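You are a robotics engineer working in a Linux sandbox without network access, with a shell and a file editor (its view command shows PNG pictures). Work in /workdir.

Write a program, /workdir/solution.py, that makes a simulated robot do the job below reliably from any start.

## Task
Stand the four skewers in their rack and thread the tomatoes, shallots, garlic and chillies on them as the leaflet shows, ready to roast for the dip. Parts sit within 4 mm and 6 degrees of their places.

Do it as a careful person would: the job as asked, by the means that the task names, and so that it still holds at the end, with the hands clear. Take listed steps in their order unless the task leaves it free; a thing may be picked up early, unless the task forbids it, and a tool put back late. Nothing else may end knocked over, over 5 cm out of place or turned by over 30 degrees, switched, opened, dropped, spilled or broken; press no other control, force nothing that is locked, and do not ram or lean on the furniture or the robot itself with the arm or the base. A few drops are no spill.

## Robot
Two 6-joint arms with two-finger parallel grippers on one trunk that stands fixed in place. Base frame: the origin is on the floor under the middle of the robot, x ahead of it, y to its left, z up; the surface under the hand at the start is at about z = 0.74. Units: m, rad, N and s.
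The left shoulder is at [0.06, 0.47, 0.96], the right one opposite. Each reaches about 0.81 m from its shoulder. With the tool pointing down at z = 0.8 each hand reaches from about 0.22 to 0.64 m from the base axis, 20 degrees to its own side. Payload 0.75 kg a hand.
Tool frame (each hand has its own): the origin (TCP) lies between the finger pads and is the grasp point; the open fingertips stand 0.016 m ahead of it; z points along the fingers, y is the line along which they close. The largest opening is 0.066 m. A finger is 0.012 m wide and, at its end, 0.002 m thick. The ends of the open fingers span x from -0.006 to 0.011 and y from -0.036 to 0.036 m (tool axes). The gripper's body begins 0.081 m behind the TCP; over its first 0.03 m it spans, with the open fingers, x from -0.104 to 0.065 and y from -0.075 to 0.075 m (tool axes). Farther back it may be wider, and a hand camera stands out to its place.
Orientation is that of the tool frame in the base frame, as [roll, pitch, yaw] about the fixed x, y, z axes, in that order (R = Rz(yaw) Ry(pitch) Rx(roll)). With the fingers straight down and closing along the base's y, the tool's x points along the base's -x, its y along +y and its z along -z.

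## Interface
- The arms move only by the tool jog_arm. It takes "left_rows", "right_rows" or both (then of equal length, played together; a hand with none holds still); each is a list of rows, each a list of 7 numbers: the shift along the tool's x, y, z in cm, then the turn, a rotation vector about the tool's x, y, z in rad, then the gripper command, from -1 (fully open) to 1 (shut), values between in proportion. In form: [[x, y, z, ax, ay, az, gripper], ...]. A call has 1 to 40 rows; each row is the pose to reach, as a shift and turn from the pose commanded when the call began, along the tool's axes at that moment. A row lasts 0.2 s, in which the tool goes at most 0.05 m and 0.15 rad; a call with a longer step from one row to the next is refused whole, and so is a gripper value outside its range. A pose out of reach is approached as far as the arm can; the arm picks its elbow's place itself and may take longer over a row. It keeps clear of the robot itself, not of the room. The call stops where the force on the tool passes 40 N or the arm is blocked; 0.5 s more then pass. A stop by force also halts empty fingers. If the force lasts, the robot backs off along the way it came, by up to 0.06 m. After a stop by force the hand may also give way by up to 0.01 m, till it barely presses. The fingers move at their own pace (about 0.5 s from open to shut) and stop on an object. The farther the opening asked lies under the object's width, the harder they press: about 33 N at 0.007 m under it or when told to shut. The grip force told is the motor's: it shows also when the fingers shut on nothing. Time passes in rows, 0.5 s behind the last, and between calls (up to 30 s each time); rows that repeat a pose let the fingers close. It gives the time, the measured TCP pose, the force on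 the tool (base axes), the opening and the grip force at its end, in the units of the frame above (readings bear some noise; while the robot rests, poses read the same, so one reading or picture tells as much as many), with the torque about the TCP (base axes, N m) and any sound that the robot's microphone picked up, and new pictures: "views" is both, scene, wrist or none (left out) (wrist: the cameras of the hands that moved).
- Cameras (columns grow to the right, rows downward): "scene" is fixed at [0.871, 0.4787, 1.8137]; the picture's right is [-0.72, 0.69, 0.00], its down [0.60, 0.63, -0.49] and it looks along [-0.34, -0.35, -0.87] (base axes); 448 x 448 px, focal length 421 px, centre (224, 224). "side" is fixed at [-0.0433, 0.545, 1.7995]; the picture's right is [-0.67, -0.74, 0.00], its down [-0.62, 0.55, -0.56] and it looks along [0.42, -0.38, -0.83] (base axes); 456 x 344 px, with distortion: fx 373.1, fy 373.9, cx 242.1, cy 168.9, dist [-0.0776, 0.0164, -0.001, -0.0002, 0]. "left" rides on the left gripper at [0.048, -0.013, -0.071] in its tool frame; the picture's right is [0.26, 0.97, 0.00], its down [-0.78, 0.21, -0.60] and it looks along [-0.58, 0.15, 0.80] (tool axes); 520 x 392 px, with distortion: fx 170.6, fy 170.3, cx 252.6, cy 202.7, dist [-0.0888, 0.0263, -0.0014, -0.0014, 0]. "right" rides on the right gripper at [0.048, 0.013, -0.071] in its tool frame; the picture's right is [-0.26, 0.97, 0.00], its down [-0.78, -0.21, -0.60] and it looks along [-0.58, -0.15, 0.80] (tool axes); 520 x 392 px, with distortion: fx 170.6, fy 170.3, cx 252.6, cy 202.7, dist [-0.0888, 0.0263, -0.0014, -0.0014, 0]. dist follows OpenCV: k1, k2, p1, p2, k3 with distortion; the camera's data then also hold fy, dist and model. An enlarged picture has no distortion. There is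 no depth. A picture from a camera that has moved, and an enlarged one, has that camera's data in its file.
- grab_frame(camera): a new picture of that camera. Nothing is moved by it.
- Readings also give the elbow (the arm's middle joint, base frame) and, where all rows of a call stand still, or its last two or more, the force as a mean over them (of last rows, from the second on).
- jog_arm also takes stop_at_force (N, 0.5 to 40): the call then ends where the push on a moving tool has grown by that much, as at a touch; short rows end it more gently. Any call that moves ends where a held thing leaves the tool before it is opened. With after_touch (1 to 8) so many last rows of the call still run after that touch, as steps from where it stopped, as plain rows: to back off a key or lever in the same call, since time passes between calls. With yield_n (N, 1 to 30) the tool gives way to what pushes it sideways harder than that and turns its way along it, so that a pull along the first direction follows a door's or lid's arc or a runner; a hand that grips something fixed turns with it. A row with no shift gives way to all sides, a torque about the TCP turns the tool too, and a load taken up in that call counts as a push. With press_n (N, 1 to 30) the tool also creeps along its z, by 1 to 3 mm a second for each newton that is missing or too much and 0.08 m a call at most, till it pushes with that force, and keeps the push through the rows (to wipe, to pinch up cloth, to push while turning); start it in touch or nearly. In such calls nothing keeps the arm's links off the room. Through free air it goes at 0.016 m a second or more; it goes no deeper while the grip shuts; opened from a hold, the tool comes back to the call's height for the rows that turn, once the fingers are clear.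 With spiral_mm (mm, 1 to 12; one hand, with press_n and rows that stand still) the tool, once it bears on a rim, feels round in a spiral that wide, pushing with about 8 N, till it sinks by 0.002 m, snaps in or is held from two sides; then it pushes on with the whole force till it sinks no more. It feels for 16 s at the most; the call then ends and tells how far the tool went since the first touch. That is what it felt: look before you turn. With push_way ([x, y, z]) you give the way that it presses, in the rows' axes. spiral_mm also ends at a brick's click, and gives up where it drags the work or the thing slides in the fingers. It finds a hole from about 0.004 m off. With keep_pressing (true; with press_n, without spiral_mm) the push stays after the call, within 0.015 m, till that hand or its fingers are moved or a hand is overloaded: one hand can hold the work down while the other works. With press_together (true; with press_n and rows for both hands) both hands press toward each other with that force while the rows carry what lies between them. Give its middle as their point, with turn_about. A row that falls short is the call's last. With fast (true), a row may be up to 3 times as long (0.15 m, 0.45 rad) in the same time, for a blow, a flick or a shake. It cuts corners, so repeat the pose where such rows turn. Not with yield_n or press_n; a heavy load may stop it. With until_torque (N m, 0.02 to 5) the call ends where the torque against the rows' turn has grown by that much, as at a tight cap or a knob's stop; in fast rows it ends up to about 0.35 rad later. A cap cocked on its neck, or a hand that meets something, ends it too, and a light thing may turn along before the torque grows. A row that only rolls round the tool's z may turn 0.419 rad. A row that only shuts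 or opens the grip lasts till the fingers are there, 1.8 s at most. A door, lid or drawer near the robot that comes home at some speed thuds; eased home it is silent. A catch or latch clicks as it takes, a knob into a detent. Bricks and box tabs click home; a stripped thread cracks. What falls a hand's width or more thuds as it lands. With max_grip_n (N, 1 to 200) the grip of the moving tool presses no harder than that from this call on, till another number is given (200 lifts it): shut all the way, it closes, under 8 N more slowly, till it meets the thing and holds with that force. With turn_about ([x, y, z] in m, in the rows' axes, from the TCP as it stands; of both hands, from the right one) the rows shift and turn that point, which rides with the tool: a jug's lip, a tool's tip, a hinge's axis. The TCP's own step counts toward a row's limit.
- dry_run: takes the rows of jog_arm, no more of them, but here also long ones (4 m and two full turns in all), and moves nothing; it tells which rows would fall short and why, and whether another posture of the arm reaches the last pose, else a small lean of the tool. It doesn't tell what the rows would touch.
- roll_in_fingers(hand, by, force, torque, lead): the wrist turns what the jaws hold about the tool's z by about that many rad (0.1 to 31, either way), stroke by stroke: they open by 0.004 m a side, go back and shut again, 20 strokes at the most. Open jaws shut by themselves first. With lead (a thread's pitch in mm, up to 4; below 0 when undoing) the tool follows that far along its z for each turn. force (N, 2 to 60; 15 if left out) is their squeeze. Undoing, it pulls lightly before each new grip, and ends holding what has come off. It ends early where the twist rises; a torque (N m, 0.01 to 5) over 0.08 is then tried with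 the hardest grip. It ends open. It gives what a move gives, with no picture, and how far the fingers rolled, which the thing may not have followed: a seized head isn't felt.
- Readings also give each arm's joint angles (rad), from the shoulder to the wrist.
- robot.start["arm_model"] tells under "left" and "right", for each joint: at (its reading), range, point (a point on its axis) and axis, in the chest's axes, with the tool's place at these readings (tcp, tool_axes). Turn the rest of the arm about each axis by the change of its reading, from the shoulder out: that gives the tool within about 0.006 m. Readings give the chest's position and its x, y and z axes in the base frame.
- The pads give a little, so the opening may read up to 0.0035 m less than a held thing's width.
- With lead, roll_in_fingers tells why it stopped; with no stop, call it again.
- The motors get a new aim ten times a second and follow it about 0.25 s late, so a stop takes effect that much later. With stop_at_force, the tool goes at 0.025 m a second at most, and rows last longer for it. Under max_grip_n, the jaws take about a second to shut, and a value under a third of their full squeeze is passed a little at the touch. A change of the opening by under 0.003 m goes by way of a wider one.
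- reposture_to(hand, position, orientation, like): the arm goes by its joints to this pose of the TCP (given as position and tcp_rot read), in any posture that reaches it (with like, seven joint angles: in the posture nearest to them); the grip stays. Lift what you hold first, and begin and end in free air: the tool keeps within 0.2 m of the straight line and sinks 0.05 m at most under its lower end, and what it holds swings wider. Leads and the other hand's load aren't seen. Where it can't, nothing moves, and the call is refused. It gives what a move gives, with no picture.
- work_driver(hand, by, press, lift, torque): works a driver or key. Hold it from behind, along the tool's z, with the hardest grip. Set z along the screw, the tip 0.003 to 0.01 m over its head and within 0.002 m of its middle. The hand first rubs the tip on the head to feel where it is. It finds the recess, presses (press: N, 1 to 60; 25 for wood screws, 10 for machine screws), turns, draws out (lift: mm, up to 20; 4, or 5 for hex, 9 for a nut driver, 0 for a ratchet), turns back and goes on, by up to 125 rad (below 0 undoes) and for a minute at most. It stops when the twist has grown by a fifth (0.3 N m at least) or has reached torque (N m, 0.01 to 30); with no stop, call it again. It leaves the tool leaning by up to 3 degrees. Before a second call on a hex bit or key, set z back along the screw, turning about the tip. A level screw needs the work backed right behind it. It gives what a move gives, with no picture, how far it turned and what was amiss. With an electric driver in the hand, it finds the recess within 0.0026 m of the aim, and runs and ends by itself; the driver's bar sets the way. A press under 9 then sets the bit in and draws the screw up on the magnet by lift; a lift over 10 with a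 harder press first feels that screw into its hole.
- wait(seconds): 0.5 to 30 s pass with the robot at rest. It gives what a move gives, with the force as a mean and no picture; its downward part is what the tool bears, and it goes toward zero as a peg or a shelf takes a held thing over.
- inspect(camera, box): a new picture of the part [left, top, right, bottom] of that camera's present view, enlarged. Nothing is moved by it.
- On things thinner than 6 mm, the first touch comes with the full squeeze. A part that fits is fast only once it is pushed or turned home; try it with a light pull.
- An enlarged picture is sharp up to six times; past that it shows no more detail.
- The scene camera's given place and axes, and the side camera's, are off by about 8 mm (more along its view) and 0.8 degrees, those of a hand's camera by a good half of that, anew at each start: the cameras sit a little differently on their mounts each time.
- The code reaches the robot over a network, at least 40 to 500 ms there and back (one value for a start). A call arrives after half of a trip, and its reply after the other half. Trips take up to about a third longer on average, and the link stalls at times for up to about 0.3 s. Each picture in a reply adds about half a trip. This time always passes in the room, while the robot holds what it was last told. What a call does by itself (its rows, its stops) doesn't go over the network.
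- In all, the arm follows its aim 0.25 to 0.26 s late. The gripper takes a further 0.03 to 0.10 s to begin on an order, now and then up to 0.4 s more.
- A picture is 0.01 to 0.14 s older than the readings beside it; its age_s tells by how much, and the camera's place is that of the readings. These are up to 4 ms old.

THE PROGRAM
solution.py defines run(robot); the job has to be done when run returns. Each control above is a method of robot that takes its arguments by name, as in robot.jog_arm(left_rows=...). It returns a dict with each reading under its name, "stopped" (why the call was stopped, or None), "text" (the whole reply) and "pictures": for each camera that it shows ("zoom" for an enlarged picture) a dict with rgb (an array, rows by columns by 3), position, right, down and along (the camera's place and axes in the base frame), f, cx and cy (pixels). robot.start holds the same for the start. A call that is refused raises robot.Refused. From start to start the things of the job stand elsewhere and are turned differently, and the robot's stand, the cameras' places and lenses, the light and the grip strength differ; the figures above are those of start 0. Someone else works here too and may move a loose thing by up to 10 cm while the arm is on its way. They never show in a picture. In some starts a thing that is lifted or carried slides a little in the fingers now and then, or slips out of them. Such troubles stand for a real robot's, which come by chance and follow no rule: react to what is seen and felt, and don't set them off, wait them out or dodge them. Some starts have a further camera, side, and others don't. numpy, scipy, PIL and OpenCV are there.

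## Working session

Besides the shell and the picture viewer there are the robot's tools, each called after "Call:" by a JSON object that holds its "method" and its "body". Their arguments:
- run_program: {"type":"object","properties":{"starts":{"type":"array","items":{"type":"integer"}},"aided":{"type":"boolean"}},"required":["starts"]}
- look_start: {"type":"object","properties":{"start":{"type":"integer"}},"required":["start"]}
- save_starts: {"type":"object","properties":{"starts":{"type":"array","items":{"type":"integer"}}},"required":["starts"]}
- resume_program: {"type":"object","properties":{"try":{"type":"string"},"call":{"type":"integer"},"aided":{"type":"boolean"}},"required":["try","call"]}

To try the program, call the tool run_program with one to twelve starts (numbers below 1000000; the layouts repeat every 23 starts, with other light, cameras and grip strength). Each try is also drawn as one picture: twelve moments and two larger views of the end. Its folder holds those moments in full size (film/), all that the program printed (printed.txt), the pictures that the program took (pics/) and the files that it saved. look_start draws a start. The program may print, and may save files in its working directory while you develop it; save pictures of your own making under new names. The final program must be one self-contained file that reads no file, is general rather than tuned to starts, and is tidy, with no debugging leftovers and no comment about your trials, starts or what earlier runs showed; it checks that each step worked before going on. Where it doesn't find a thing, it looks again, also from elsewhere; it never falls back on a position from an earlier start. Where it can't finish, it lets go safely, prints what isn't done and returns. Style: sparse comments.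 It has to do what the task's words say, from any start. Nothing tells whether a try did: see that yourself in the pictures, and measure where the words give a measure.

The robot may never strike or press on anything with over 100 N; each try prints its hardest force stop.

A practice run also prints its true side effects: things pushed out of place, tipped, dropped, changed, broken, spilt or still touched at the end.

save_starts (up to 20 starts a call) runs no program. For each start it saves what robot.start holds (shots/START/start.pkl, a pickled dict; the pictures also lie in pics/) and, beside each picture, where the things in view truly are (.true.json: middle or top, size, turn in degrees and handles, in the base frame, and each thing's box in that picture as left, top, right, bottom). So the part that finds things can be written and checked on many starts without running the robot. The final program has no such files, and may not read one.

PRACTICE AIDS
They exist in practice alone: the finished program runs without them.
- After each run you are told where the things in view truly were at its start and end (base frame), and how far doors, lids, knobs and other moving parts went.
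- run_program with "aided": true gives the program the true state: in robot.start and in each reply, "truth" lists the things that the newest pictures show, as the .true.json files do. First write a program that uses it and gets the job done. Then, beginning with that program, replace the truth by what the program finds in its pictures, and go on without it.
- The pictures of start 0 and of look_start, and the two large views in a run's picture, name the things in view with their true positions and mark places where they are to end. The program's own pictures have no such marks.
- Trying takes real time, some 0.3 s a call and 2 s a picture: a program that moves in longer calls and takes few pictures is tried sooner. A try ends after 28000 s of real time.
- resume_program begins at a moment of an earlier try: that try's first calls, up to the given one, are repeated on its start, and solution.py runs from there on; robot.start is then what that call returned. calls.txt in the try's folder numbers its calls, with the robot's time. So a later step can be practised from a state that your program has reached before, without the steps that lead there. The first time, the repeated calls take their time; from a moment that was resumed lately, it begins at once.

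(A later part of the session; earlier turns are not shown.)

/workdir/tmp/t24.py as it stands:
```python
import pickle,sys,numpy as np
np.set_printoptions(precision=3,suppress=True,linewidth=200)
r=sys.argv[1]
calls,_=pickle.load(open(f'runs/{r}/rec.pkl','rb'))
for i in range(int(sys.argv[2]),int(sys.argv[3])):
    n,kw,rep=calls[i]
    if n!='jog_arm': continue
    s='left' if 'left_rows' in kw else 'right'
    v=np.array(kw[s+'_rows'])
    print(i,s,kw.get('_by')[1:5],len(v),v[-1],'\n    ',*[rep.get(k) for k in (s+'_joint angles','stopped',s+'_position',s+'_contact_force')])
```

Call:
{"method": "run_program", "body": {"starts": [2,3,6,7,8,9,10,11,12,13,15,16], "aided": true}}

```text
start 2: the program ran to its end; ended at 1482 s after 903 calls; force stops 0; side effects: none; picture: runs/019_start2/film.png
truly, at the start (base frame, m): skewer rack middle [0.416, 0.027, 0.756], turned 166.0 degrees; skewer middle [0.533, -0.217, 0.826], turned -83.0 degrees; skewer middle [0.54, -0.276, 0.826], turned -83.0 degrees; skewer middle [0.548, -0.336, 0.826], turned -83.0 degrees; skewer middle [0.556, -0.395, 0.826], turned -83.0 degrees; small tomato middle [0.323, 0.49, 0.756], turned 49.0 degrees; small tomato middle [0.472, 0.532, 0.756], turned -79.0 degrees; small tomato middle [0.65, 0.159, 0.756], turned -69.0 degrees; small tomato middle [0.332, 0.375, 0.761], turned 148.0 degrees; shallot middle [0.395, 0.206, 0.758], turned -8.0 degrees; shallot middle [0.432, 0.256, 0.758], turned 81.0 degrees; shallot middle [0.661, 0.487, 0.753], turned 152.0 degrees; shallot middle [0.482, 0.302, 0.758], turned -144.0 degrees; garlic clove middle [0.266, 0.318, 0.748], turned -17.0 degrees; garlic clove middle [0.268, 0.4, 0.748], turned -72.0 degrees;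 garlic clove middle [0.489, 0.379, 0.753], turned 132.0 degrees
truly, at the end (base frame, m): skewer rack middle [0.399, 0.091, 0.756], turned -177.0 degrees; skewer middle [0.294, 0.086, 0.829], turned -67.0 degrees; skewer middle [0.364, 0.089, 0.829], turned -50.0 degrees; skewer middle [0.434, 0.093, 0.829], turned -65.0 degrees; skewer middle [0.504, 0.097, 0.829], turned -47.0 degrees; small tomato middle [0.433, 0.093, 0.815], turned 30.0 degrees; small tomato middle [0.294, 0.085, 0.815], turned -129.0 degrees; small tomato middle [0.503, 0.096, 0.815], turned -180.0 degrees; small tomato middle [0.364, 0.088, 0.815], turned 18.0 degrees; shallot middle [0.503, 0.097, 0.845], turned 73.0 degrees; shallot middle [0.363, 0.09, 0.845], turned 72.0 degrees; shallot middle [0.434, 0.093, 0.845], turned 78.0 degrees; shallot middle [0.295, 0.087, 0.845], turned 70.0 degrees; garlic clove middle [0.364, 0.088, 0.867], turned -108.0 degrees; garlic clove middle [0.295, 0.085, 0.867], turned -108.0 degrees; garlic clove middle [0.434, 0.094, 0.867], turned -108.0 degrees
All four skewers are threaded.
troubles 7

start 3: the program ran to its end; ended at 2712 s after 1434 calls; force stops 0; side effects: none; picture: runs/019_start3/film.png
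truly, at the start (base frame, m): skewer rack middle [0.507, 0.032, 0.756], turned -90.0 degrees; skewer middle [0.519, -0.221, 0.826], turned -93.0 degrees; skewer middle [0.516, -0.281, 0.826], turned -93.0 degrees; skewer middle [0.513, -0.341, 0.826], turned -93.0 degrees; skewer middle [0.51, -0.401, 0.826], turned -93.0 degrees; small tomato middle [0.587, 0.385, 0.761], turned -38.0 degrees; small tomato middle [0.335, 0.344, 0.761], turned 33.0 degrees; small tomato middle [0.55, 0.262, 0.762], turned 116.0 degrees; small tomato middle [0.52, 0.52, 0.758], turned 45.0 degrees; shallot middle [0.429, 0.182, 0.753], turned -94.0 degrees; shallot middle [0.364, 0.185, 0.753], turned 5.0 degrees; shallot middle [0.721, 0.298, 0.753], turned 121.0 degrees; shallot middle [0.613, 0.068, 0.753], turned 122.0 degrees; garlic clove middle [0.332, 0.417, 0.753], turned 147.0 degrees; garlic clove middle [0.659, 0.455, 0.748], turned 177.0 degrees; garlic clove middle [0.416, 0.562, 0.748], turned 82.0 degrees
truly, at the end (base frame, m): skewer rack middle [0.394, -0.007, 0.756], turned -109.0 degrees; skewer middle [0.429, 0.092, 0.829], turned 50.0 degrees; skewer middle [0.359, -0.106, 0.829], turned -94.0 degrees; skewer middle [0.382, -0.04, 0.829], turned -86.0 degrees; skewer middle [0.406, 0.026, 0.829], turned -81.0 degrees; small tomato middle [0.382, -0.041, 0.815], turned 42.0 degrees; small tomato middle [0.43, 0.093, 0.815], turned -17.0 degrees; small tomato middle [0.406, 0.026, 0.815], turned 42.0 degrees; small tomato middle [0.359, -0.106, 0.815], turned -158.0 degrees; shallot middle [0.406, 0.027, 0.845], turned -39.0 degrees; shallot middle [0.428, 0.093, 0.845], turned 141.0 degrees; shallot middle [0.36, -0.105, 0.845], turned 141.0 degrees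; shallot middle [0.383, -0.041, 0.845], turned 140.0 degrees; garlic clove middle [0.382, -0.04, 0.867], turned -40.0 degrees; garlic clove middle [0.43, 0.093, 0.867], turned -40.0 degrees; garlic clove middle [0.406, 0.025, 0.867], turned -41.0 degrees
Not done: place 2 has no chilli
troubles 24

start 6: the program ran to its end; ended at 1808 s after 967 calls; force stops 0; side effects: none; picture: runs/019_start6/film.png
truly, at the start (base frame, m): skewer rack middle [0.542, 0.049, 0.756], turned -92.0 degrees; skewer middle [0.587, -0.195, 0.826], turned -91.0 degrees; skewer middle [0.586, -0.255, 0.826], turned -91.0 degrees; skewer middle [0.584, -0.315, 0.826], turned -91.0 degrees; skewer middle [0.583, -0.375, 0.826], turned -91.0 degrees; small tomato middle [0.544, 0.459, 0.761], turned 153.0 degrees; small tomato middle [0.602, 0.591, 0.756], turned 1.0 degrees; small tomato middle [0.627, 0.454, 0.761], turned -132.0 degrees; small tomato middle [0.687, 0.21, 0.756], turned -34.0 degrees; shallot middle [0.551, 0.371, 0.758], turned -88.0 degrees; shallot middle [0.655, 0.115, 0.753], turned 27.0 degrees; shallot middle [0.386, 0.1, 0.753], turned 69.0 degrees; shallot middle [0.531, 0.302, 0.758], turned 96.0 degrees; garlic clove middle [0.345, -0.02, 0.748], turned -114.0 degrees; garlic clove middle [0.447, 0.084, 0.748], turned -158.0 degrees; garlic clove middle [0.333, 0.125, 0.748], turned -132.0 degrees
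truly, at the end (base frame, m): skewer rack middle [0.477, -0.001, 0.756], turned -131.0 degrees; skewer middle [0.546, 0.079, 0.829], turned -63.0 degrees; skewer middle [0.408, -0.079, 0.829], turned -99.0 degrees; skewer middle [0.454, -0.027, 0.829], turned -93.0 degrees; skewer middle [0.5, 0.025, 0.829], turned -87.0 degrees; small tomato middle [0.455, -0.027, 0.815], turned 57.0 degrees; small tomato middle [0.407, -0.079, 0.815], turned -21.0 degrees; small tomato middle [0.547, 0.078, 0.815], turned 111.0 degrees; small tomato middle [0.501, 0.026, 0.815], turned -32.0 degrees; shallot middle [0.454, -0.028, 0.845], turned -60.0 degrees; shallot middle [0.546, 0.078, 0.845], turned -62.0 degrees; shallot middle [0.408, -0.08, 0.845], turned 122.0 degrees; shallot middle [0.499, 0.025, 0.845], turned -60.0 degrees; garlic clove middle [0.454, -0.028, 0.867], turned -63.0 degrees; garlic clove middle [0.408, -0.079, 0.867], turned -63.0 degrees; garlic clove middle [0.5, 0.026, 0.867], turned -62.0 degrees
All four skewers are threaded.
troubles 5

start 7: the program ran to its end; ended at 237 s after 137 calls; force stops 0; side effects: none; picture: runs/019_start7/film.png
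truly, at the start (base frame, m): skewer rack middle [0.475, 0.12, 0.756], turned -173.0 degrees; skewer middle [0.582, -0.11, 0.826], turned -90.0 degrees; skewer middle [0.582, -0.17, 0.826], turned -90.0 degrees; skewer middle [0.582, -0.23, 0.826], turned -90.0 degrees; skewer middle [0.582, -0.29, 0.826], turned -90.0 degrees; small tomato middle [0.486, 0.599, 0.756], turned -3.0 degrees; small tomato middle [0.36, 0.496, 0.761], turned 26.0 degrees; small tomato middle [0.316, 0.425, 0.756], turned 165.0 degrees; small tomato middle [0.696, 0.3, 0.757], turned -129.0 degrees; shallot middle [0.633, 0.354, 0.758], turned 4.0 degrees; shallot middle [0.647, 0.422, 0.758], turned 88.0 degrees; shallot middle [0.544, 0.253, 0.753], turned -132.0 degrees; shallot middle [0.61, 0.256, 0.753], turned -92.0 degrees; garlic clove middle [0.442, 0.272, 0.748], turned 2.0 degrees; garlic clove middle [0.756, 0.616, 0.748], turned 75.0 degrees; garlic clove middle [0.575, 0.386, 0.753], turned -62.0 degrees
truly, at the end (base frame, m): skewer rack middle [0.476, 0.04, 0.756], turned -153.0 degrees; skewer middle [0.582, -0.11, 0.826], turned -90.0 degrees; skewer middle [0.582, -0.17, 0.826], turned -90.0 degrees; skewer middle [0.582, -0.23, 0.826], turned -90.0 degrees; skewer middle [0.582, -0.29, 0.826], turned -90.0 degrees; small tomato middle [0.486, 0.599, 0.756], turned -3.0 degrees; small tomato middle [0.36, 0.496, 0.761], turned 26.0 degrees; small tomato middle [0.316, 0.425, 0.756], turned 165.0 degrees; small tomato middle [0.696, 0.3, 0.757], turned -129.0 degrees; shallot middle [0.633, 0.354, 0.758], turned 4.0 degrees; shallot middle [0.647, 0.422, 0.758], turned 88.0 degrees; shallot middle [0.544, 0.253, 0.753], turned -132.0 degrees; shallot middle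 [0.61, 0.256, 0.753], turned -92.0 degrees; garlic clove middle [0.442, 0.272, 0.748], turned 2.0 degrees; garlic clove middle [0.756, 0.616, 0.748], turned 75.0 degrees; garlic clove middle [0.575, 0.386, 0.753], turned -62.0 degrees
Gave up: Trouble('no way to bring a skewer to its place')
Not done: place 1 has no skewer; place 1 has no tomato; place 1 has no shallot; place 1 has no garlic; place 1 has no chilli; place 2 has no skewer; place 2 has no tomato; place 2 has no shallot; place 2 has no garlic; place 2 has no chilli; place 3 has no skewer; place 3 has no tomato; place 3 has no shallot; place 3 has no garlic; place 3 has no chilli; place 4 has no skewer; place 4 has no tomato; place 4 has no shallot; place 4 has no garlic; place 4 has no chilli
troubles 26

start 8: the program ran to its end; ended at 2233 s after 1218 calls; force stops 0; side effects: none; picture: runs/019_start8/film.png
truly, at the start (base frame, m): skewer rack middle [0.477, 0.15, 0.756], turned -90.0 degrees; skewer middle [0.527, -0.08, 0.826], turned -90.0 degrees; skewer middle [0.527, -0.14, 0.826], turned -90.0 degrees; skewer middle [0.527, -0.2, 0.826], turned -90.0 degrees; skewer middle [0.527, -0.26, 0.826], turned -90.0 degrees; small tomato middle [0.368, 0.642, 0.756], turned -39.0 degrees; small tomato middle [0.597, 0.309, 0.756], turned 149.0 degrees; small tomato middle [0.357, 0.485, 0.761], turned 161.0 degrees; small tomato middle [0.597, 0.462, 0.761], turned -18.0 degrees; shallot middle [0.578, 0.691, 0.753], turned -174.0 degrees; shallot middle [0.419, 0.47, 0.758], turned -102.0 degrees; shallot middle [0.509, 0.662, 0.753], turned -159.0 degrees; shallot middle [0.31, 0.212, 0.753], turned 104.0 degrees; garlic clove middle [0.388, 0.31, 0.748], turned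 171.0 degrees; garlic clove middle [0.292, 0.038, 0.748], turned 42.0 degrees; garlic clove middle [0.592, 0.082, 0.748], turned 76.0 degrees
truly, at the end (base frame, m): skewer rack middle [0.394, 0.126, 0.756], turned -61.0 degrees; skewer middle [0.344, 0.218, 0.829], turned -90.0 degrees; skewer middle [0.445, 0.034, 0.829], turned -22.0 degrees; skewer middle [0.411, 0.095, 0.829], turned -70.0 degrees; skewer middle [0.378, 0.157, 0.829], turned -32.0 degrees; small tomato middle [0.378, 0.156, 0.815], turned -29.0 degrees; small tomato middle [0.344, 0.217, 0.815], turned 0.0 degrees; small tomato middle [0.444, 0.035, 0.815], turned 115.0 degrees; small tomato middle [0.411, 0.096, 0.815], turned 56.0 degrees; shallot middle [0.377, 0.157, 0.845], turned -170.0 degrees; shallot middle [0.445, 0.034, 0.845], turned 8.0 degrees; shallot middle [0.412, 0.096, 0.845], turned -171.0 degrees; shallot middle [0.344, 0.217, 0.845], turned -173.0 degrees; garlic clove middle [0.444, 0.034, 0.867], turned 8.0 degrees; garlic clove middle [0.412, 0.096, 0.867], turned 8.0 degrees; garlic clove middle [0.344, 0.218, 0.867], turned 11.0 degrees
All four skewers are threaded.
troubles 13

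start 9: the program ran to its end; ended at 1490 s after 866 calls; force stops 0; side effects: none; picture: runs/019_start9/film.png
truly, at the start (base frame, m): skewer rack middle [0.488, 0.023, 0.756], turned -88.0 degrees; skewer middle [0.527, -0.18, 0.826], turned -90.0 degrees; skewer middle [0.527, -0.24, 0.826], turned -90.0 degrees; skewer middle [0.527, -0.3, 0.826], turned -90.0 degrees; skewer middle [0.527, -0.36, 0.826], turned -90.0 degrees; small tomato middle [0.565, 0.575, 0.756], turned 88.0 degrees; small tomato middle [0.383, 0.169, 0.756], turned 95.0 degrees; small tomato middle [0.403, 0.367, 0.761], turned 41.0 degrees; small tomato middle [0.493, 0.334, 0.761], turned -171.0 degrees; shallot middle [0.434, 0.543, 0.753], turned -92.0 degrees; shallot middle [0.704, 0.419, 0.753], turned -33.0 degrees; shallot middle [0.684, 0.32, 0.753], turned 88.0 degrees; shallot middle [0.607, 0.142, 0.753], turned -54.0 degrees; garlic clove middle [0.566, 0.286, 0.753], turned -141.0 degrees; garlic clove middle [0.342, 0.096, 0.748], turned 147.0 degrees; garlic clove middle [0.331, 0.529, 0.748], turned -15.0 degrees
truly, at the end (base frame, m): skewer rack middle [0.427, 0.021, 0.756], turned -103.0 degrees; skewer middle [0.403, -0.082, 0.829], turned -92.0 degrees; skewer middle [0.419, -0.014, 0.829], turned -81.0 degrees; skewer middle [0.435, 0.055, 0.829], turned -67.0 degrees; skewer middle [0.45, 0.123, 0.829], turned -78.0 degrees; small tomato middle [0.42, -0.013, 0.815], turned -116.0 degrees; small tomato middle [0.449, 0.123, 0.815], turned -63.0 degrees; small tomato middle [0.435, 0.055, 0.815], turned -110.0 degrees; small tomato middle [0.404, -0.082, 0.815], turned 170.0 degrees; shallot middle [0.434, 0.055, 0.845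], turned 147.0 degrees; shallot middle [0.404, -0.082, 0.845], turned 146.0 degrees; shallot middle [0.45, 0.122, 0.845], turned -33.0 degrees; shallot middle [0.419, -0.013, 0.845], turned -32.0 degrees; garlic clove middle [0.42, -0.013, 0.867], turned -33.0 degrees; garlic clove middle [0.434, 0.055, 0.867], turned -34.0 degrees; garlic clove middle [0.404, -0.081, 0.867], turned -33.0 degrees
All four skewers are threaded.
troubles 4

start 10: the program ran to its end; ended at 1826 s after 1028 calls; force stops 0; side effects: none; picture: runs/019_start10/film.png
truly, at the start (base frame, m): skewer rack middle [0.612, 0.042, 0.756], turned -177.0 degrees; skewer middle [0.631, -0.219, 0.826], turned -95.0 degrees; skewer middle [0.626, -0.278, 0.826], turned -95.0 degrees; skewer middle [0.62, -0.338, 0.826], turned -95.0 degrees; skewer middle [0.615, -0.398, 0.826], turned -95.0 degrees; small tomato middle [0.514, 0.297, 0.761], turned -59.0 degrees; small tomato middle [0.408, 0.421, 0.761], turned -67.0 degrees; small tomato middle [0.676, 0.154, 0.756], turned -139.0 degrees; small tomato middle [0.57, 0.161, 0.756], turned -66.0 degrees; shallot middle [0.416, 0.022, 0.753], turned 123.0 degrees; shallot middle [0.433, 0.142, 0.753], turned -4.0 degrees; shallot middle [0.507, 0.167, 0.753], turned -169.0 degrees; shallot middle [0.527, 0.433, 0.758], turned 79.0 degrees; garlic clove middle [0.61, 0.319, 0.753], turned 52.0 degrees; garlic clove middle [0.735, 0.282, 0.748], turned -118.0 degrees; garlic clove middle [0.587, 0.498, 0.748], turned -108.0 degrees
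truly, at the end (base frame, m): skewer rack middle [0.459, -0.001, 0.756], turned -133.0 degrees; skewer middle [0.531, 0.075, 0.829], turned -14.0 degrees; skewer middle [0.483, 0.024, 0.829], turned 11.0 degrees; skewer middle [0.435, -0.027, 0.829], turned -44.0 degrees; skewer middle [0.387, -0.078, 0.829], turned -105.0 degrees; small tomato middle [0.387, -0.078, 0.815], turned -89.0 degrees; small tomato middle [0.435, -0.027, 0.815], turned -147.0 degrees; small tomato middle [0.482, 0.025, 0.815], turned -139.0 degrees; small tomato middle [0.531, 0.075, 0.815], turned -66.0 degrees; shallot middle [0.387, -0.078, 0.845], turned 116.0 degrees; shallot middle [0.532, 0.075, 0.845], turned -63.0 degrees; shallot middle [0.484, 0.024, 0.845], turned -63.0 degrees; shallot middle [0.436, -0.026, 0.845], turned 114.0 degrees; garlic clove middle [0.531, 0.075, 0.867], turned -64.0 degrees; garlic clove middle [0.388, -0.078, 0.867], turned -64.0 degrees; garlic clove middle [0.436, -0.027, 0.867], turned -65.0 degrees
All four skewers are threaded.
troubles 10

start 11: the program ran to its end; ended at 1468 s after 819 calls; force stops 0; side effects: none; picture: runs/019_start11/film.png
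truly, at the start (base frame, m): skewer rack middle [0.414, 0.072, 0.756], turned -85.0 degrees; skewer middle [0.497, -0.222, 0.826], turned -91.0 degrees; skewer middle [0.496, -0.282, 0.826], turned -91.0 degrees; skewer middle [0.495, -0.342, 0.826], turned -91.0 degrees; skewer middle [0.494, -0.402, 0.826], turned -91.0 degrees; small tomato middle [0.525, 0.565, 0.756], turned -37.0 degrees; small tomato middle [0.54, 0.184, 0.756], turned 127.0 degrees; small tomato middle [0.323, 0.366, 0.761], turned 24.0 degrees; small tomato middle [0.616, 0.069, 0.756], turned 80.0 degrees; shallot middle [0.388, 0.56, 0.753], turned -148.0 degrees; shallot middle [0.403, 0.344, 0.758], turned 4.0 degrees; shallot middle [0.325, 0.567, 0.753], turned -111.0 degrees; shallot middle [0.653, 0.473, 0.753], turned -57.0 degrees; garlic clove middle [0.466, 0.3, 0.753], turned 156.0 degrees; garlic clove middle [0.533, 0.431, 0.753], turned -130.0 degrees; garlic clove middle [0.287, 0.134, 0.748], turned 31.0 degrees
truly, at the end (base frame, m): skewer rack middle [0.414, 0.072, 0.756], turned -85.0 degrees; skewer middle [0.417, 0.037, 0.829], turned -81.0 degrees; skewer middle [0.411, 0.107, 0.829], turned -8.0 degrees; skewer middle [0.404, 0.176, 0.829], turned -25.0 degrees; skewer middle [0.423, -0.033, 0.829], turned -81.0 degrees; small tomato middle [0.405, 0.176, 0.815], turned 3.0 degrees; small tomato middle [0.417, 0.036, 0.815], turned -4.0 degrees; small tomato middle [0.411, 0.106, 0.815], turned -106.0 degrees; small tomato middle [0.422, -0.033, 0.815], turned 140.0 degrees; shallot middle [0.411, 0.107, 0.845], turned 166.0 degrees; shallot middle [0.416, 0.036, 0.845], turned -13.0 degrees; shallot middle [0.404, 0.175, 0.845], turned -15.0 degrees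; shallot middle [0.422, -0.033, 0.845], turned -14.0 degrees; garlic clove middle [0.417, 0.037, 0.867], turned -15.0 degrees; garlic clove middle [0.424, -0.034, 0.867], turned -16.0 degrees; garlic clove middle [0.412, 0.106, 0.867], turned -16.0 degrees
All four skewers are threaded.
troubles 6

start 12: the program ran to its end; ended at 1334 s after 824 calls; force stops 0; side effects: none; picture: runs/019_start12/film.png
truly, at the start (base frame, m): skewer rack middle [0.533, 0.051, 0.756], turned -91.0 degrees; skewer middle [0.575, -0.212, 0.826], turned -84.0 degrees; skewer middle [0.581, -0.271, 0.826], turned -84.0 degrees; skewer middle [0.587, -0.331, 0.826], turned -84.0 degrees; skewer middle [0.593, -0.391, 0.826], turned -84.0 degrees; small tomato middle [0.423, 0.442, 0.761], turned -115.0 degrees; small tomato middle [0.66, 0.143, 0.756], turned 82.0 degrees; small tomato middle [0.445, 0.265, 0.761], turned 21.0 degrees; small tomato middle [0.449, 0.357, 0.761], turned -145.0 degrees; shallot middle [0.316, 0.514, 0.753], turned -63.0 degrees; shallot middle [0.376, 0.054, 0.753], turned -162.0 degrees; shallot middle [0.698, 0.532, 0.753], turned 73.0 degrees; shallot middle [0.517, 0.281, 0.758], turned -20.0 degrees; garlic clove middle [0.409, 0.178, 0.748], turned -39.0 degrees; garlic clove middle [0.685, 0.199, 0.748], turned 15.0 degrees; garlic clove middle [0.349, 0.147, 0.748], turned 136.0 degrees
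truly, at the end (base frame, m): skewer rack middle [0.42, -0.017, 0.756], turned -114.0 degrees; skewer middle [0.463, 0.078, 0.829], turned 18.0 degrees; skewer middle [0.434, 0.015, 0.829], turned -3.0 degrees; skewer middle [0.406, -0.049, 0.829], turned 15.0 degrees; skewer middle [0.377, -0.113, 0.829], turned -76.0 degrees; small tomato middle [0.405, -0.05, 0.815], turned -155.0 degrees; small tomato middle [0.434, 0.015, 0.815], turned 62.0 degrees; small tomato middle [0.378, -0.114, 0.815], turned -100.0 degrees; small tomato middle [0.462, 0.078, 0.815], turned 136.0 degrees; shallot middle [0.405, -0.049, 0.845], turned -43.0 degrees; shallot middle [0.377, -0.112, 0.845], turned -40.0 degrees; shallot middle [0.462, 0.078, 0.845], turned -46.0 degrees; shallot middle [0.435, 0.015, 0.845], turned 137.0 degrees; garlic clove middle [0.406, -0.05, 0.867], turned -46.0 degrees; garlic clove middle [0.463, 0.079, 0.867], turned -45.0 degrees; garlic clove middle [0.435, 0.015, 0.867], turned -46.0 degrees
All four skewers are threaded.
troubles 1

start 13: the program ran to its end; ended at 1602 s after 994 calls; force stops 0; side effects: none; picture: runs/019_start13/film.png
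truly, at the start (base frame, m): skewer rack middle [0.527, 0.0, 0.756], turned -90.0 degrees; skewer middle [0.561, -0.243, 0.826], turned -92.0 degrees; skewer middle [0.559, -0.303, 0.826], turned -92.0 degrees; skewer middle [0.558, -0.363, 0.826], turned -92.0 degrees; skewer middle [0.556, -0.423, 0.826], turned -92.0 degrees; small tomato middle [0.428, 0.157, 0.756], turned 170.0 degrees; small tomato middle [0.614, 0.519, 0.756], turned 77.0 degrees; small tomato middle [0.404, -0.021, 0.756], turned 70.0 degrees; small tomato middle [0.74, 0.305, 0.756], turned -43.0 degrees; shallot middle [0.65, 0.043, 0.753], turned 141.0 degrees; shallot middle [0.32, 0.42, 0.753], turned -57.0 degrees; shallot middle [0.468, 0.523, 0.753], turned 147.0 degrees; shallot middle [0.455, 0.419, 0.758], turned -104.0 degrees; garlic clove middle [0.39, 0.045, 0.748], turned 30.0 degrees; garlic clove middle [0.621, 0.204, 0.753], turned -173.0 degrees; garlic clove middle [0.626, -0.047, 0.748], turned -108.0 degrees
truly, at the end (base frame, m): skewer rack middle [0.46, 0.028, 0.756], turned -113.0 degrees; skewer middle [0.419, -0.068, 0.829], turned -92.0 degrees; skewer middle [0.5, 0.125, 0.829], turned -53.0 degrees; skewer middle [0.473, 0.06, 0.829], turned 9.0 degrees; skewer middle [0.446, -0.004, 0.829], turned -98.0 degrees; small tomato middle [0.501, 0.125, 0.815], turned 110.0 degrees; small tomato middle [0.473, 0.061, 0.815], turned 167.0 degrees; small tomato middle [0.419, -0.068, 0.815], turned -170.0 degrees; small tomato middle [0.447, -0.005, 0.815], turned -65.0 degrees; shallot middle [0.501, 0.126, 0.845], turned 138.0 degrees; shallot middle [0.473, 0.061, 0.845], turned 138.0 degrees; shallot middle [0.42, -0.068, 0.845], turned -42.0 degrees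; shallot middle [0.445, -0.004, 0.845], turned -44.0 degrees; garlic clove middle [0.5, 0.124, 0.867], turned -44.0 degrees; garlic clove middle [0.447, -0.005, 0.867], turned -45.0 degrees; garlic clove middle [0.419, -0.068, 0.867], turned -44.0 degrees
All four skewers are threaded.
troubles 8

start 15: the program ran to its end; ended at 2208 s after 1314 calls; force stops 0; side effects: none; picture: runs/019_start15/film.png
truly, at the start (base frame, m): skewer rack middle [0.477, -0.011, 0.756], turned -104.0 degrees; skewer middle [0.545, -0.237, 0.826], turned -92.0 degrees; skewer middle [0.543, -0.297, 0.826], turned -92.0 degrees; skewer middle [0.542, -0.357, 0.826], turned -92.0 degrees; skewer middle [0.54, -0.417, 0.826], turned -92.0 degrees; small tomato middle [0.348, 0.075, 0.756], turned 2.0 degrees; small tomato middle [0.6, 0.359, 0.761], turned -3.0 degrees; small tomato middle [0.581, 0.418, 0.761], turned -109.0 degrees; small tomato middle [0.33, 0.5, 0.756], turned -126.0 degrees; shallot middle [0.38, 0.218, 0.758], turned -64.0 degrees; shallot middle [0.563, 0.291, 0.758], turned -58.0 degrees; shallot middle [0.675, 0.185, 0.753], turned -150.0 degrees; shallot middle [0.505, 0.308, 0.758], turned 28.0 degrees; garlic clove middle [0.54, 0.522, 0.748], turned 86.0 degrees; garlic clove middle [0.287, 0.027, 0.748], turned 114.0 degrees; garlic clove middle [0.303, 0.227, 0.753], turned 74.0 degrees
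truly, at the end (base frame, m): skewer rack middle [0.39, 0.017, 0.756], turned -119.0 degrees; skewer middle [0.34, -0.075, 0.829], turned -93.0 degrees; skewer middle [0.373, -0.014, 0.829], turned -90.0 degrees; skewer middle [0.407, 0.048, 0.829], turned -69.0 degrees; skewer middle [0.441, 0.109, 0.829], turned -51.0 degrees; small tomato middle [0.34, -0.074, 0.815], turned 22.0 degrees; small tomato middle [0.44, 0.109, 0.815], turned -143.0 degrees; small tomato middle [0.372, -0.014, 0.815], turned -120.0 degrees; small tomato middle [0.407, 0.047, 0.815], turned 29.0 degrees; shallot middle [0.373, -0.014, 0.845], turned 131.0 degrees; shallot middle [0.408, 0.048, 0.845], turned 132.0 degrees; shallot middle [0.44, 0.109, 0.845], turned 132.0 degrees; shallot middle [0.341, -0.075, 0.845], turned -50.0 degrees; garlic clove middle [0.407, 0.048, 0.867], turned -49.0 degrees; garlic clove middle [0.372, -0.014, 0.867], turned -49.0 degrees; garlic clove middle [0.548, -0.007, 0.75], turned 101.0 degrees
Not done: place 1 has no garlic; place 1 has no chilli
troubles 18

start 16: the program ran to its end; ended at 1866 s after 1079 calls; force stops 0; side effects: none; picture: runs/019_start16/film.png
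truly, at the start (base frame, m): skewer rack middle [0.488, 0.135, 0.756], turned -95.0 degrees; skewer middle [0.522, -0.104, 0.826], turned -80.0 degrees; skewer middle [0.533, -0.163, 0.826], turned -80.0 degrees; skewer middle [0.543, -0.223, 0.826], turned -80.0 degrees; skewer middle [0.554, -0.282, 0.826], turned -80.0 degrees; small tomato middle [0.325, 0.447, 0.761], turned 114.0 degrees; small tomato middle [0.512, 0.642, 0.756], turned 84.0 degrees; small tomato middle [0.662, 0.463, 0.756], turned -145.0 degrees; small tomato middle [0.596, 0.279, 0.756], turned 175.0 degrees; shallot middle [0.381, 0.286, 0.753], turned 27.0 degrees; shallot middle [0.524, 0.582, 0.758], turned 59.0 degrees; shallot middle [0.621, 0.083, 0.753], turned 174.0 degrees; shallot middle [0.608, 0.147, 0.753], turned -136.0 degrees; garlic clove middle [0.3, 0.058, 0.748], turned -88.0 degrees; garlic clove middle [0.287, 0.271, 0.748], turned 16.0 degrees; garlic clove middle [0.583, 0.364, 0.753], turned 4.0 degrees
truly, at the end (base frame, m): skewer rack middle [0.377, 0.058, 0.756], turned -121.0 degrees; skewer middle [0.324, -0.032, 0.829], turned -76.0 degrees; skewer middle [0.36, 0.028, 0.829], turned -72.0 degrees; skewer middle [0.395, 0.088, 0.829], turned -52.0 degrees; skewer middle [0.431, 0.149, 0.829], turned -69.0 degrees; small tomato middle [0.396, 0.088, 0.815], turned 127.0 degrees; small tomato middle [0.36, 0.028, 0.815], turned -146.0 degrees; small tomato middle [0.325, -0.032, 0.815], turned -144.0 degrees; small tomato middle [0.431, 0.15, 0.815], turned 66.0 degrees; shallot middle [0.359, 0.028, 0.845], turned -50.0 degrees; shallot middle [0.395, 0.089, 0.845], turned -57.0 degrees; shallot middle [0.432, 0.149, 0.845], turned 131.0 degrees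; shallot middle [0.325, -0.031, 0.845], turned -50.0 degrees; garlic clove middle [0.325, -0.032, 0.867], turned -52.0 degrees; garlic clove middle [0.36, 0.029, 0.867], turned -51.0 degrees; garlic clove middle [0.396, 0.088, 0.867], turned -53.0 degrees
Not done: the tomato at place 2 is not seen to sit right; the shallot at place 3 is not seen to sit right
troubles 7
```

```bash
cd /workdir; for s in 2 3 6 7 8 9 10 11 12 13 15 16; do echo "== $s: $(grep TROUBLE runs/019_start$s/log.txt | sed 's/TROUBLE //' | awk '{n=$1; $1=""; if($0==p) printf ",%s", n; else printf "\n %s: %s", $0, n; p=$0}')"; done
```

```text
== 2: 
  the fingers missed the rack: 77
  the shallot was pushed askew as it went in: 477
  a row fell short: 482
  a shallot is not where it was: 514
  a skewer is not seen in its socket: 660
  the fingers did not get down to the garlic: 697
  a place is out of reach of the right hand: 813
== 3: 
  the fingers missed the rack: 76
  the right hand lost its load: 784
  the chilli moved as it was gripped: 806,888,909,1034,1055,1076,1095,1110,1138,1153,1168,1183
  a place is out of reach of the left hand: 1191
  the chilli moved as it was gripped: 1271
  the fingers did not get down to the chilli: 1287
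  the chilli moved as it was gripped: 1302
  the fingers did not get down to the chilli: 1315
  a chilli is not where it was: 1324
  the chilli moved as it was gripped: 1369
  the fingers missed the chilli: 1383
  a chilli is not where it was: 1392
  the chilli moved as it was gripped: 1415
== 6: 
  a place is out of reach of the left hand: 474,479,484
  the left hand lost its load: 599
  the rack is not where it was: 742
== 7: 
  no way to bring a skewer to its place: 84,86,88,90,92,94,96,98,100,102,104,106,108,110,112,114,116,118,120,122,124,126,128,130,132,134
== 8: 
  the fingers missed the chilli: 117,145,157,169,180,193,204
  the left hand lost its load: 220
  a skewer is not where it was: 275
  a tomato is not where it was: 532
  the chilli moved as it was gripped: 1001,1039,1079
== 9: 
  a place is out of reach of the left hand: 434,439,444
  the fingers did not get down to the garlic: 591
== 10: 
  a place is out of reach of the left hand: 254,391,396,401
  the garlic moved as it was gripped: 677,688
  the fingers missed the chilli: 925,936
  the fingers did not get down to the chilli: 947,957
== 11: 
  the skewer did not go in: 91,134,147,160
  the rack is not where it was: 166
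  a chilli is not where it was: 801
== 12: 
  a chilli is not where it was: 76
== 13: 
  the tomato moved as it was gripped: 367
  a place is out of reach of the left hand: 436,441,446
  a skewer is not seen in its socket: 774,785,796,807
== 15: 
  a tomato is not where it was: 204
  the left hand lost its load: 593
  the fingers missed the garlic: 620
  a garlic is not where it was: 625,674
  the fingers did not get down to the garlic: 690
  the left hand lost its load: 707
  the fingers did not get down to the garlic: 723,733,744
  a place is out of reach of the left hand: 752,760
  the fingers did not get down to the garlic: 835,845,859
  a garlic is not where it was: 902
  a place is out of reach of the right hand: 1021
  a skewer is not seen in its socket: 1237
== 16: 
  a skewer is not seen in its socket: 830,841,852
  the fingers did not get down to the chilli: 936
  the right hand lost its load: 951
  the chilli moved as it was gripped: 994
  a chilli is not where it was: 1003
```

```bash
cd /workdir && cat > dev/lg.sh <<'E'
#!/bin/sh
# lg.sh RUN FROM TO
awk -v a=$2 -v b=$3 '$1>=a && $1<=b' runs/$1/log.txt | sed 's/  */ /g; s/0\.0\b/0/g' | cut -c1-${4:-150}
E
chmod +x dev/lg.sh; dev/lg.sh 019_start6 466 500; echo; dev/lg.sh 019_start9 430 452; echo; dev/lg.sh 019_start7 68 88; echo; dev/lg.sh 019_start2 68 92; echo; dev/lg.sh 019_start3 68 90
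```

```text
470 shut -0.523 26.6 28.1 [0.247 0.104 -0.722]
471 ~grasp shallot 1.00/60 (1.0 1.0) x1.004 [0 -0.2 0] [-0.2 0.5 0] | vs true [-4 0 0] yaw -0 tilt 0/1
474 ~rack 0.84/138 (1.0 0.9) x1.000 [0.3 -0.2 -0.4] [-0.2 -0.1 0]
474 TROUBLE a place is out of reach of the left hand
477 ~rack 0.83/116 (1.0 0.8) x1.000 [0.2 0.3 -0.3] [-0.1 -0.3 0.1]
479 TROUBLE a place is out of reach of the left hand
482 ~rack 0.86/100 (1.0 0.8) x1.000 [0.3 -0.1 0.2] [-0.1 -0.2 0]
484 TROUBLE a place is out of reach of the left hand
487 ~load shallot 1.00/60 (1.0 1.0) x1.007 [0.5 0 -0.5] [-0.2 0.2 0] | vs true [-3 1 1] yaw -0 tilt 1/1
491 shallot [0.354 0.0795 0.754] 0 left [170 -12.0] True 0.673 880
493 ~spot shallot 1.00/80 (1.0 1.0) x1.001 [-0.2 0.4 -0.5] [0 0.1 1.6] | vs true [-3 1 1] yaw 2 tilt 0/0
495 ~spot shallot 1.00/80 (1.0 1.0) x0.998 [0 0 -0.1] [-0.1 0 0] | vs true [-3 1 0] yaw 2 tilt 0/0
499 shut -0.757 26.6 28.1 [0.2 1.7 -0.6]
500 ~grasp shallot 1.00/61 (1.0 1.0) x1.004 [-0.4 -0.1 0] [-0.3 0.8 0] | vs true [-3 1 0] yaw 2 tilt 1/1

432 ~rack 0.91/99 (1.0 1.0) x1.000 [-0.2 0.7 -0.2] [-0.1 -0.1 0.1]
434 TROUBLE a place is out of reach of the left hand
437 ~rack 0.95/79 (1.0 1.0) x1.000 [0.7 -0.8 0.5] [-0.1 -0.1 -0.1]
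439 TROUBLE a place is out of reach of the left hand
442 ~rack 0.94/80 (1.0 1.0) x1.000 [-0.2 0.4 0.1] [-0.1 0 0]
444 TROUBLE a place is out of reach of the left hand
447 ~load shallot 0.98/62 (1.0 1.0) x1.001 [0.3 -0.1 0.2] [0.5 0.5 -0.2] | vs true [-3 0 3] yaw -0 tilt 1/1
452 shallot [0.304 0.0389 0.756] 3 right [90 0] True 0.444 297.3

70 slot [0.521 1]
70 slot [0.472 0.984]
70 slot [0.38 0.987]
70 slot [0.328 0.984]
70 stock [4, 4, 4, 4, 4] [0.6 0.7 1.0 1.0 1.0 1.0 2.7 2.7 3.0 3.0 3.1 3.1 3.4 3.5 3.6 3.7 3.7 3.8 3.8 3.8 3.9 4.0]
70 survey 16 [2, 2]
70 drag cost 17.3
70 rack [0.483 0.118 0.742] -174.0 [0.478 0.041 0.742] -151.4 0
73 ~rack 0.76/253 (0.8 0.9) x1.000 [-0.6 0.2 -2.6] [0.2 0.1 0.1]
76 rack grip left [0.0335 0.000535 0.0324] 28.8
78 drawn [-0.1 -2.5 -1.1]
84 ~rack 0.86/521 (1.0 0.6) x1.000 [0.1 -0.1 -0.4] [0.2 -0.2 0]
84 drag cost 14.6
84 TROUBLE no way to bring a skewer to its place
86 TROUBLE no way to bring a skewer to its place
88 TROUBLE no way to bring a skewer to its place

70 slot [0.2 1.0]
70 slot [0.4 1.0]
70 slot [0.569 0.984]
70 slot [0.328 0.967]
70 stock [4, 4, 4, 4, 4] [1.0 1.0 1.0 1.0 3.2 3.2 3.3 3.6 3.7 3.9 3.9 3.9 3.9 3.9 3.9 4.0 4.0 4.0 4.0 4.0]
70 survey 16 [2, 2]
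70 drag cost 6.2
70 rack [0.419 0.0336 0.741] -193.3 [0.421 0.068 0.741] -162.6 0
73 ~rack 0.44/100 (0.8 0.1) x1.000 [-2.8 5.5 0.9] [0 0 0.2]
77 rack grip left [-0.105 1.44e-05 0.0325] 0
77 TROUBLE the fingers missed the rack
83 ~rack 0.86/604 (1.0 0.8) x1.000 [0.1 0 -0.1] [0.2 -0.4 0]
83 drag cost 7.1
83 rack [0.506 0.0162 0.74] -193.0 [0.415 0.093 0.74] -171.2 0
86 ~rack 0.43/188 (0.8 0.4) x1.000 [5.9 1.4 0.3] [0 -0.1 0.1]
92 rack grip right [-0.0336 0.00163 0.0323] 29.1

70 slot [0.379 0.968]
70 slot [0.5 1.0]
70 slot [0.557 0.96]
70 slot [0.35 0.967]
70 stock [4, 4, 4, 4, 4] [1.0 1.0 1.0 1.0 3.1 3.1 3.2 3.4 3.8 3.8 3.9 3.9 3.9 3.9 4.0 4.0 4.0 4.0 4.0 4.0]
70 survey 16 [2, 2]
70 drag cost 6.2
70 rack [0.513 0.0286 0.741] -89.9 [0.423 0.0223 0.741] -149.2 0
72 ~rack 0.86/306 (0.9 0.8) x1.000 [0 0.3 -1.0] [-0.4 -0.1 -0.1]
76 rack grip right [0.103 -0.000272 0.0324] 0
76 TROUBLE the fingers missed the rack
82 ~rack 0.95/469 (1.0 0.8) x1.000 [0 0.1 -0.1] [0 -0.3 0]
82 drag cost 6.5
82 rack [0.529 0.0726 0.74] -89.4 [0.411 -0.00677 0.74] -118.8 0
85 ~rack 0.72/195 (1.0 1.0) x1.000 [0.3 0.5 1.3] [0.2 -0.5 -0.1]
90 rack grip left [0.0351 6.35e-05 0.0325] 28.9
```

```bash
cd /workdir && ls dev; cat dev/frames.py; sed -n 1,60p dev/replay.py 2>/dev/null; dev/lg.sh 019_start9 415 433; python tmp/t24.py 019_start9 429 436
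```

```text
build.sh
ed.py
exp1.py
exp2.py
frames.py
lg.sh
load.py
rec.py
replay.py
survey.py
"""Rebuilds the views of a recorded run with the current parts; draws traced fits: frames.py RUN k1 k2 ..."""
import sys; sys.path.insert(0,'/workdir/dev'); sys.path.insert(0,'/workdir/tools')
from load import *; from mont import mont
G=lib(); G['note']=lambda *a:None; G['trace']=lambda *a:None; G['LOG']=[]
class Run:
    def __init__(s,d):
        s.d=d; s.calls,s.log=load(d); rb=Fake(s.calls)
        s.arms={k:G['Arm'](rb,k) for k in ('left','right')}
        cal=[l for l in s.log if l[0]=='cal'][0]; s.cal=cal
        for a,e in zip(s.arms.values(),cal[1]): a.errors=e
        for side,a in s.arms.items():
            ks=[k for k,c in enumerate(s.calls) if c[0]=='grab_frame' and c[1]['camera']==side][:12]
            a.white=G['grey_point']([s.view(k) for k in ks])
        s.traces=[(l[1],l[0],G['Fit'](*l[2]),G['Pose'](*l[3])) for l in s.log if l[0]!='cal' and len(l)==4]
    def view(s,k): return view_of(G,s.arms,s.calls,k,s.calls[k][1]['camera'])
    def frame(s,t):
        v=s.view(t[0]); return v.in_tool() if t[1].startswith('load') else v
def kind_of(tag):
    return {k.name:k for k in (*G['KINDS'],G['SKEWER'])}.get(tag.split()[-1])
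def parts_of(tag):
    return kind_of(tag).parts if kind_of(tag) else [G['RACK_PLATE']]+G['RACK_RINGS']
def draw(view,parts,poses,gamma=0.7,mask=True):
    im=((view.rgb[...,::-1]/255.)**gamma*255).astype(np.uint8).copy()
    if mask: cv2.drawContours(im,cv2.findContours(view.hidden.astype(np.uint8),cv2.RETR_LIST,cv2.CHAIN_APPROX_NONE)[0],-1,(255,128,0),1)
    for pose,c in zip(poses[::-1],((0,255,0),(0,255,255))):
        for part in parts:
            if part.facing is not None and (view.point-pose[0])@pose[1]@part.facing<0: continue
            for u in view.project(G['silhouette'](view,pose[0]+part.points@pose[1].T,part.count)[0]):
                if np.abs(u).max()<2000: cv2.circle(im,tuple((u*8).round().astype(int)),8,c,-1,cv2.LINE_AA,3)
    return im
def show(run,ks,out='/workdir/tmp/a.png',cols=3,scale=1.0):
    ims=[];names=[]
    for k in ks:
        ts=[t for t in run.traces if t[0]==k]
        if ts:
            t=ts[-1]; ims.append(draw(run.frame(t),parts_of(t[1]),[t[2]])); names.append('%d %s %.2f'%(k,t[1],t[2].score))
        else: ims.append(draw(run.view(k),[],[])); names.append(str(k))
    mont(ims,out,cols,scale,names)
def why(view,parts,pose):
    """green: good edge; red: none near; blue: near but weak"""
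    im=draw(view,[],[])
    for part in parts:
        pts,along=G['silhouette'](view,pose[0]+part.points@pose[1].T,part.count); keep=view.sees(pts)
        if part.behind is not None:
            cover=cv2.convexHull(view.flat(pose[0]+part.behind@pose[1].T).astype(np.float32))
            keep&=[cv2.pointPolygonTest(cover,p,True)<-0.005 for p in view.flat(pts).tolist()]
        e=G['measure']([view],[part],pose[0],pose[1],np.zeros(3),np.array([3e-4]*3+[0]*4))
        if not e: continue
        near=np.abs(e[1])<1.5*e[3][:,None]; st=(e[2]*near).max(1)
        for u,s in zip(view.project(pts[keep]),st):
            cv2.circle(im,tuple((u*8).round().astype(int)),14,(0,255,0) if s>0.2 else (255,100,0) if s>0.03 else (0,0,255),-1,cv2.LINE_AA,3)
    return im
if __name__=='__main__': show(Run(sys.argv[1]),[int(a) for a in sys.argv[2:]])
"""Replays a recorded run against the current parts (or the run's own solution) and draws the fits."""
import sys; sys.path.insert(0,'/workdir/dev'); sys.path.insert(0,'/workdir/tools')
from load import *; from mont import mont
class Stop(BaseException): pass
class Replay:
    replay=True
    class Refused(Exception): pass
    def __init__(s,d,until):
        s.calls,s.log=load(d); s.k=0; s.until=until
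        s.start=dict(s.calls[0][2]); s.start['pictures']={c:picture(s.calls,0,c) for c in ('left','right')}
    def __getattr__(s,name):
        def f(**kw):
            s.k+=1
            if s.k>=len(s.calls) or s.k>s.until: raise Stop
            fr=sys._getframe(1); asked=[]
            while fr: asked.append(fr.f_code.co_name); fr=fr.f_back
            while True:
                n,kw0,r=s.calls[s.k]; by=kw0.get('_by')
                if ('settle' in by and 'settle' not in asked) if by else (n=='jog_arm' and name!=n):
                    for a in s.job[0].arms: a.read(r)
                    s.k+=1
                elif ('settle' in asked and 'settle' not in by) if by else (name=='jog_arm' and name!=n):
                    s.k-=1; return s.last
                else: break
            if n=='jog_arm': s.last=r
            if n!=name: print('diverged at',s.k,n,name); raise Stop
            if isinstance(r,str): raise s.Refused(r)
            r=dict(r)
            if r.get('pictures'): r['pictures']={c:picture(s.calls,s.k,c) for c in r['pictures']}
            return r
        return f
def draw(G,view,parts,poses,gamma=0.7):
    im=((view.rgb[...,::-1]/255.)**gamma*255).astype(np.uint8).copy()
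    cv2.drawContours(im,cv2.findContours(view.hidden.astype(np.uint8),cv2.RETR_LIST,cv2.CHAIN_APPROX_NONE)[0],-1,(255,128,0),1)
    for pose,c in zip(poses,((0,255,255),(0,255,0))):
        for part in parts:
            for u in view.project(G['silhouette'](view,pose[0]+part.points@pose[1].T,part.count)[0]):
                if np.abs(u).max()<2000: cv2.circle(im,tuple((u*8).round().astype(int)),8,c,-1,cv2.LINE_AA,3)
    return im
def replay(d,until=10**9,own=True,patch=None):
    G={'__name__':'sol'}
    src=open(f'/workdir/runs/{d}/solution.py').read() if own else open('/workdir/solution.py').read()
    exec(compile(src,'sol','exec'),G); rb=Replay(d,until); F=[]; fit=G['fit']; trace=G['trace']; last=[None]
    def fit2(views,parts,*a,**k):
        last[0]=(views,parts); return fit(views,parts,*a,**k)
    def trace2(tag,result,before):
        trace(tag,result,before); F.append((rb.k,tag,*last[0],before,result))
    G['fit']=fit2; G['trace']=trace2; J=rb.job=[]; init=G['Job'].__init__
    def init2(s,r): J.append(s); init(s,r)
    G['Job'].__init__=init2
    if patch: patch(G)
    try: G['run'](rb)
    except Stop: pass
    G['fit']=fit
    return G,J[0],F,rb
def show(G,F,ks,out='/workdir/tmp/a.png',cols=3):
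    sel=[f for f in F if f[0] in ks]
    mont([draw(G,f[2][0],f[3],(f[4],f[5])) for f in sel],out,cols,1.0,['%d %s %.2f'%(f[0],f[1],f[5].score) for f in sel])
if __name__=='__main__':
    ks=[int(a) for a in sys.argv[2:]]; G,job,F,rb=replay(sys.argv[1],max(ks)); show(G,F,ks)
415 ~pierced skewer 0.99/34 (1.0) x1.000 [-0.2 -0.7 -1.3] [-0.2 0.6 0]
415 down 0 [-0.2 0.2 -1.2] [0.0329 -0.00149 -0.0943]
420 ~rack 0.80/132 (1.0 0.4) x1.000 [-0.5 -0.8 0.1] [-0.1 -0.1 -0.1]
420 ~on shallot 0.97/80 (1.0 1.0) x0.999 [0 1.7 -0.1] [-0.1 0.7 0.4] | vs true [-4 -1 4] yaw 0 tilt 1/0
420 review shallot [0 1.7 -0.1] 0.449 False
420 shallot [0.705 0.414 0.752] 3 left [180 28.0] True 1.9 685.5
422 ~spot shallot 1.00/80 (1.0 1.0) x0.997 [0.2 -0.6 1.4] [-0.2 0.3 -2.1] | vs true [ 1 -5 0] yaw -0 tilt 0/0
424 ~spot shallot 1.00/80 (1.0 1.0) x1.004 [0.4 0.2 0.3] [0 0 0] | vs true [ 1 -5 1] yaw -0 tilt 0/0
428 shut 0.691 26.6 28.0 [2.1 -0.5 1.5]
429 ~grasp shallot 0.94/62 (1.0 0.9) x1.001 [0 0.1 0] [0.4 -1.0 0] | vs true [ 0 -4 0] yaw -0 tilt 1/1
432 ~rack 0.91/99 (1.0 1.0) x1.000 [-0.2 0.7 -0.2] [-0.1 -0.1 0.1]
430 left ['follow', 'move', 'rise', 'take'] 4 [-3.138  0.049 -5.03  -0.01  -0.018  0.012  1.   ] 
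     [-0.014, 0.984, 0.0, 0.899, 0.374, 0.885, -0.766] None [0.705, 0.4229, 0.808] [0.4, 0.1, -6.3]
431 left ['follow', 'travel', 'look_from_above', 'check_rack'] 22 [ -5.276 -56.816 -18.65    0.093   0.26    0.092   1.   ] 
     [1.045, 0.709, 0.0, 0.712, -0.058, 1.496, 0.346] None [0.3617, -0.0276, 0.9987] [-0.6, 1.8, -5.7]
433 left ['follow', 'travel', 'thread', 'deliver'] 8 [-3.943  2.875  8.358 -0.052 -0.185 -0.119  1.   ] 
     [1.007, 0.752, 0.0, 0.84, -0.175, 1.127, 0.482] None [0.4236, -0.0456, 0.9526] [2.8, -3.1, 3.7]
435 left ['follow', 'move', 'rise', 'back_off'] 2 [-0.981 -0.211 -2.195  0.018 -0.025  0.001  1.   ] 
     [1.005, 0.752, 0.0, 0.827, -0.173, 1.147, 0.482] None [0.4236, -0.0444, 0.9558] [-3.9, 6.0, -5.7]
```

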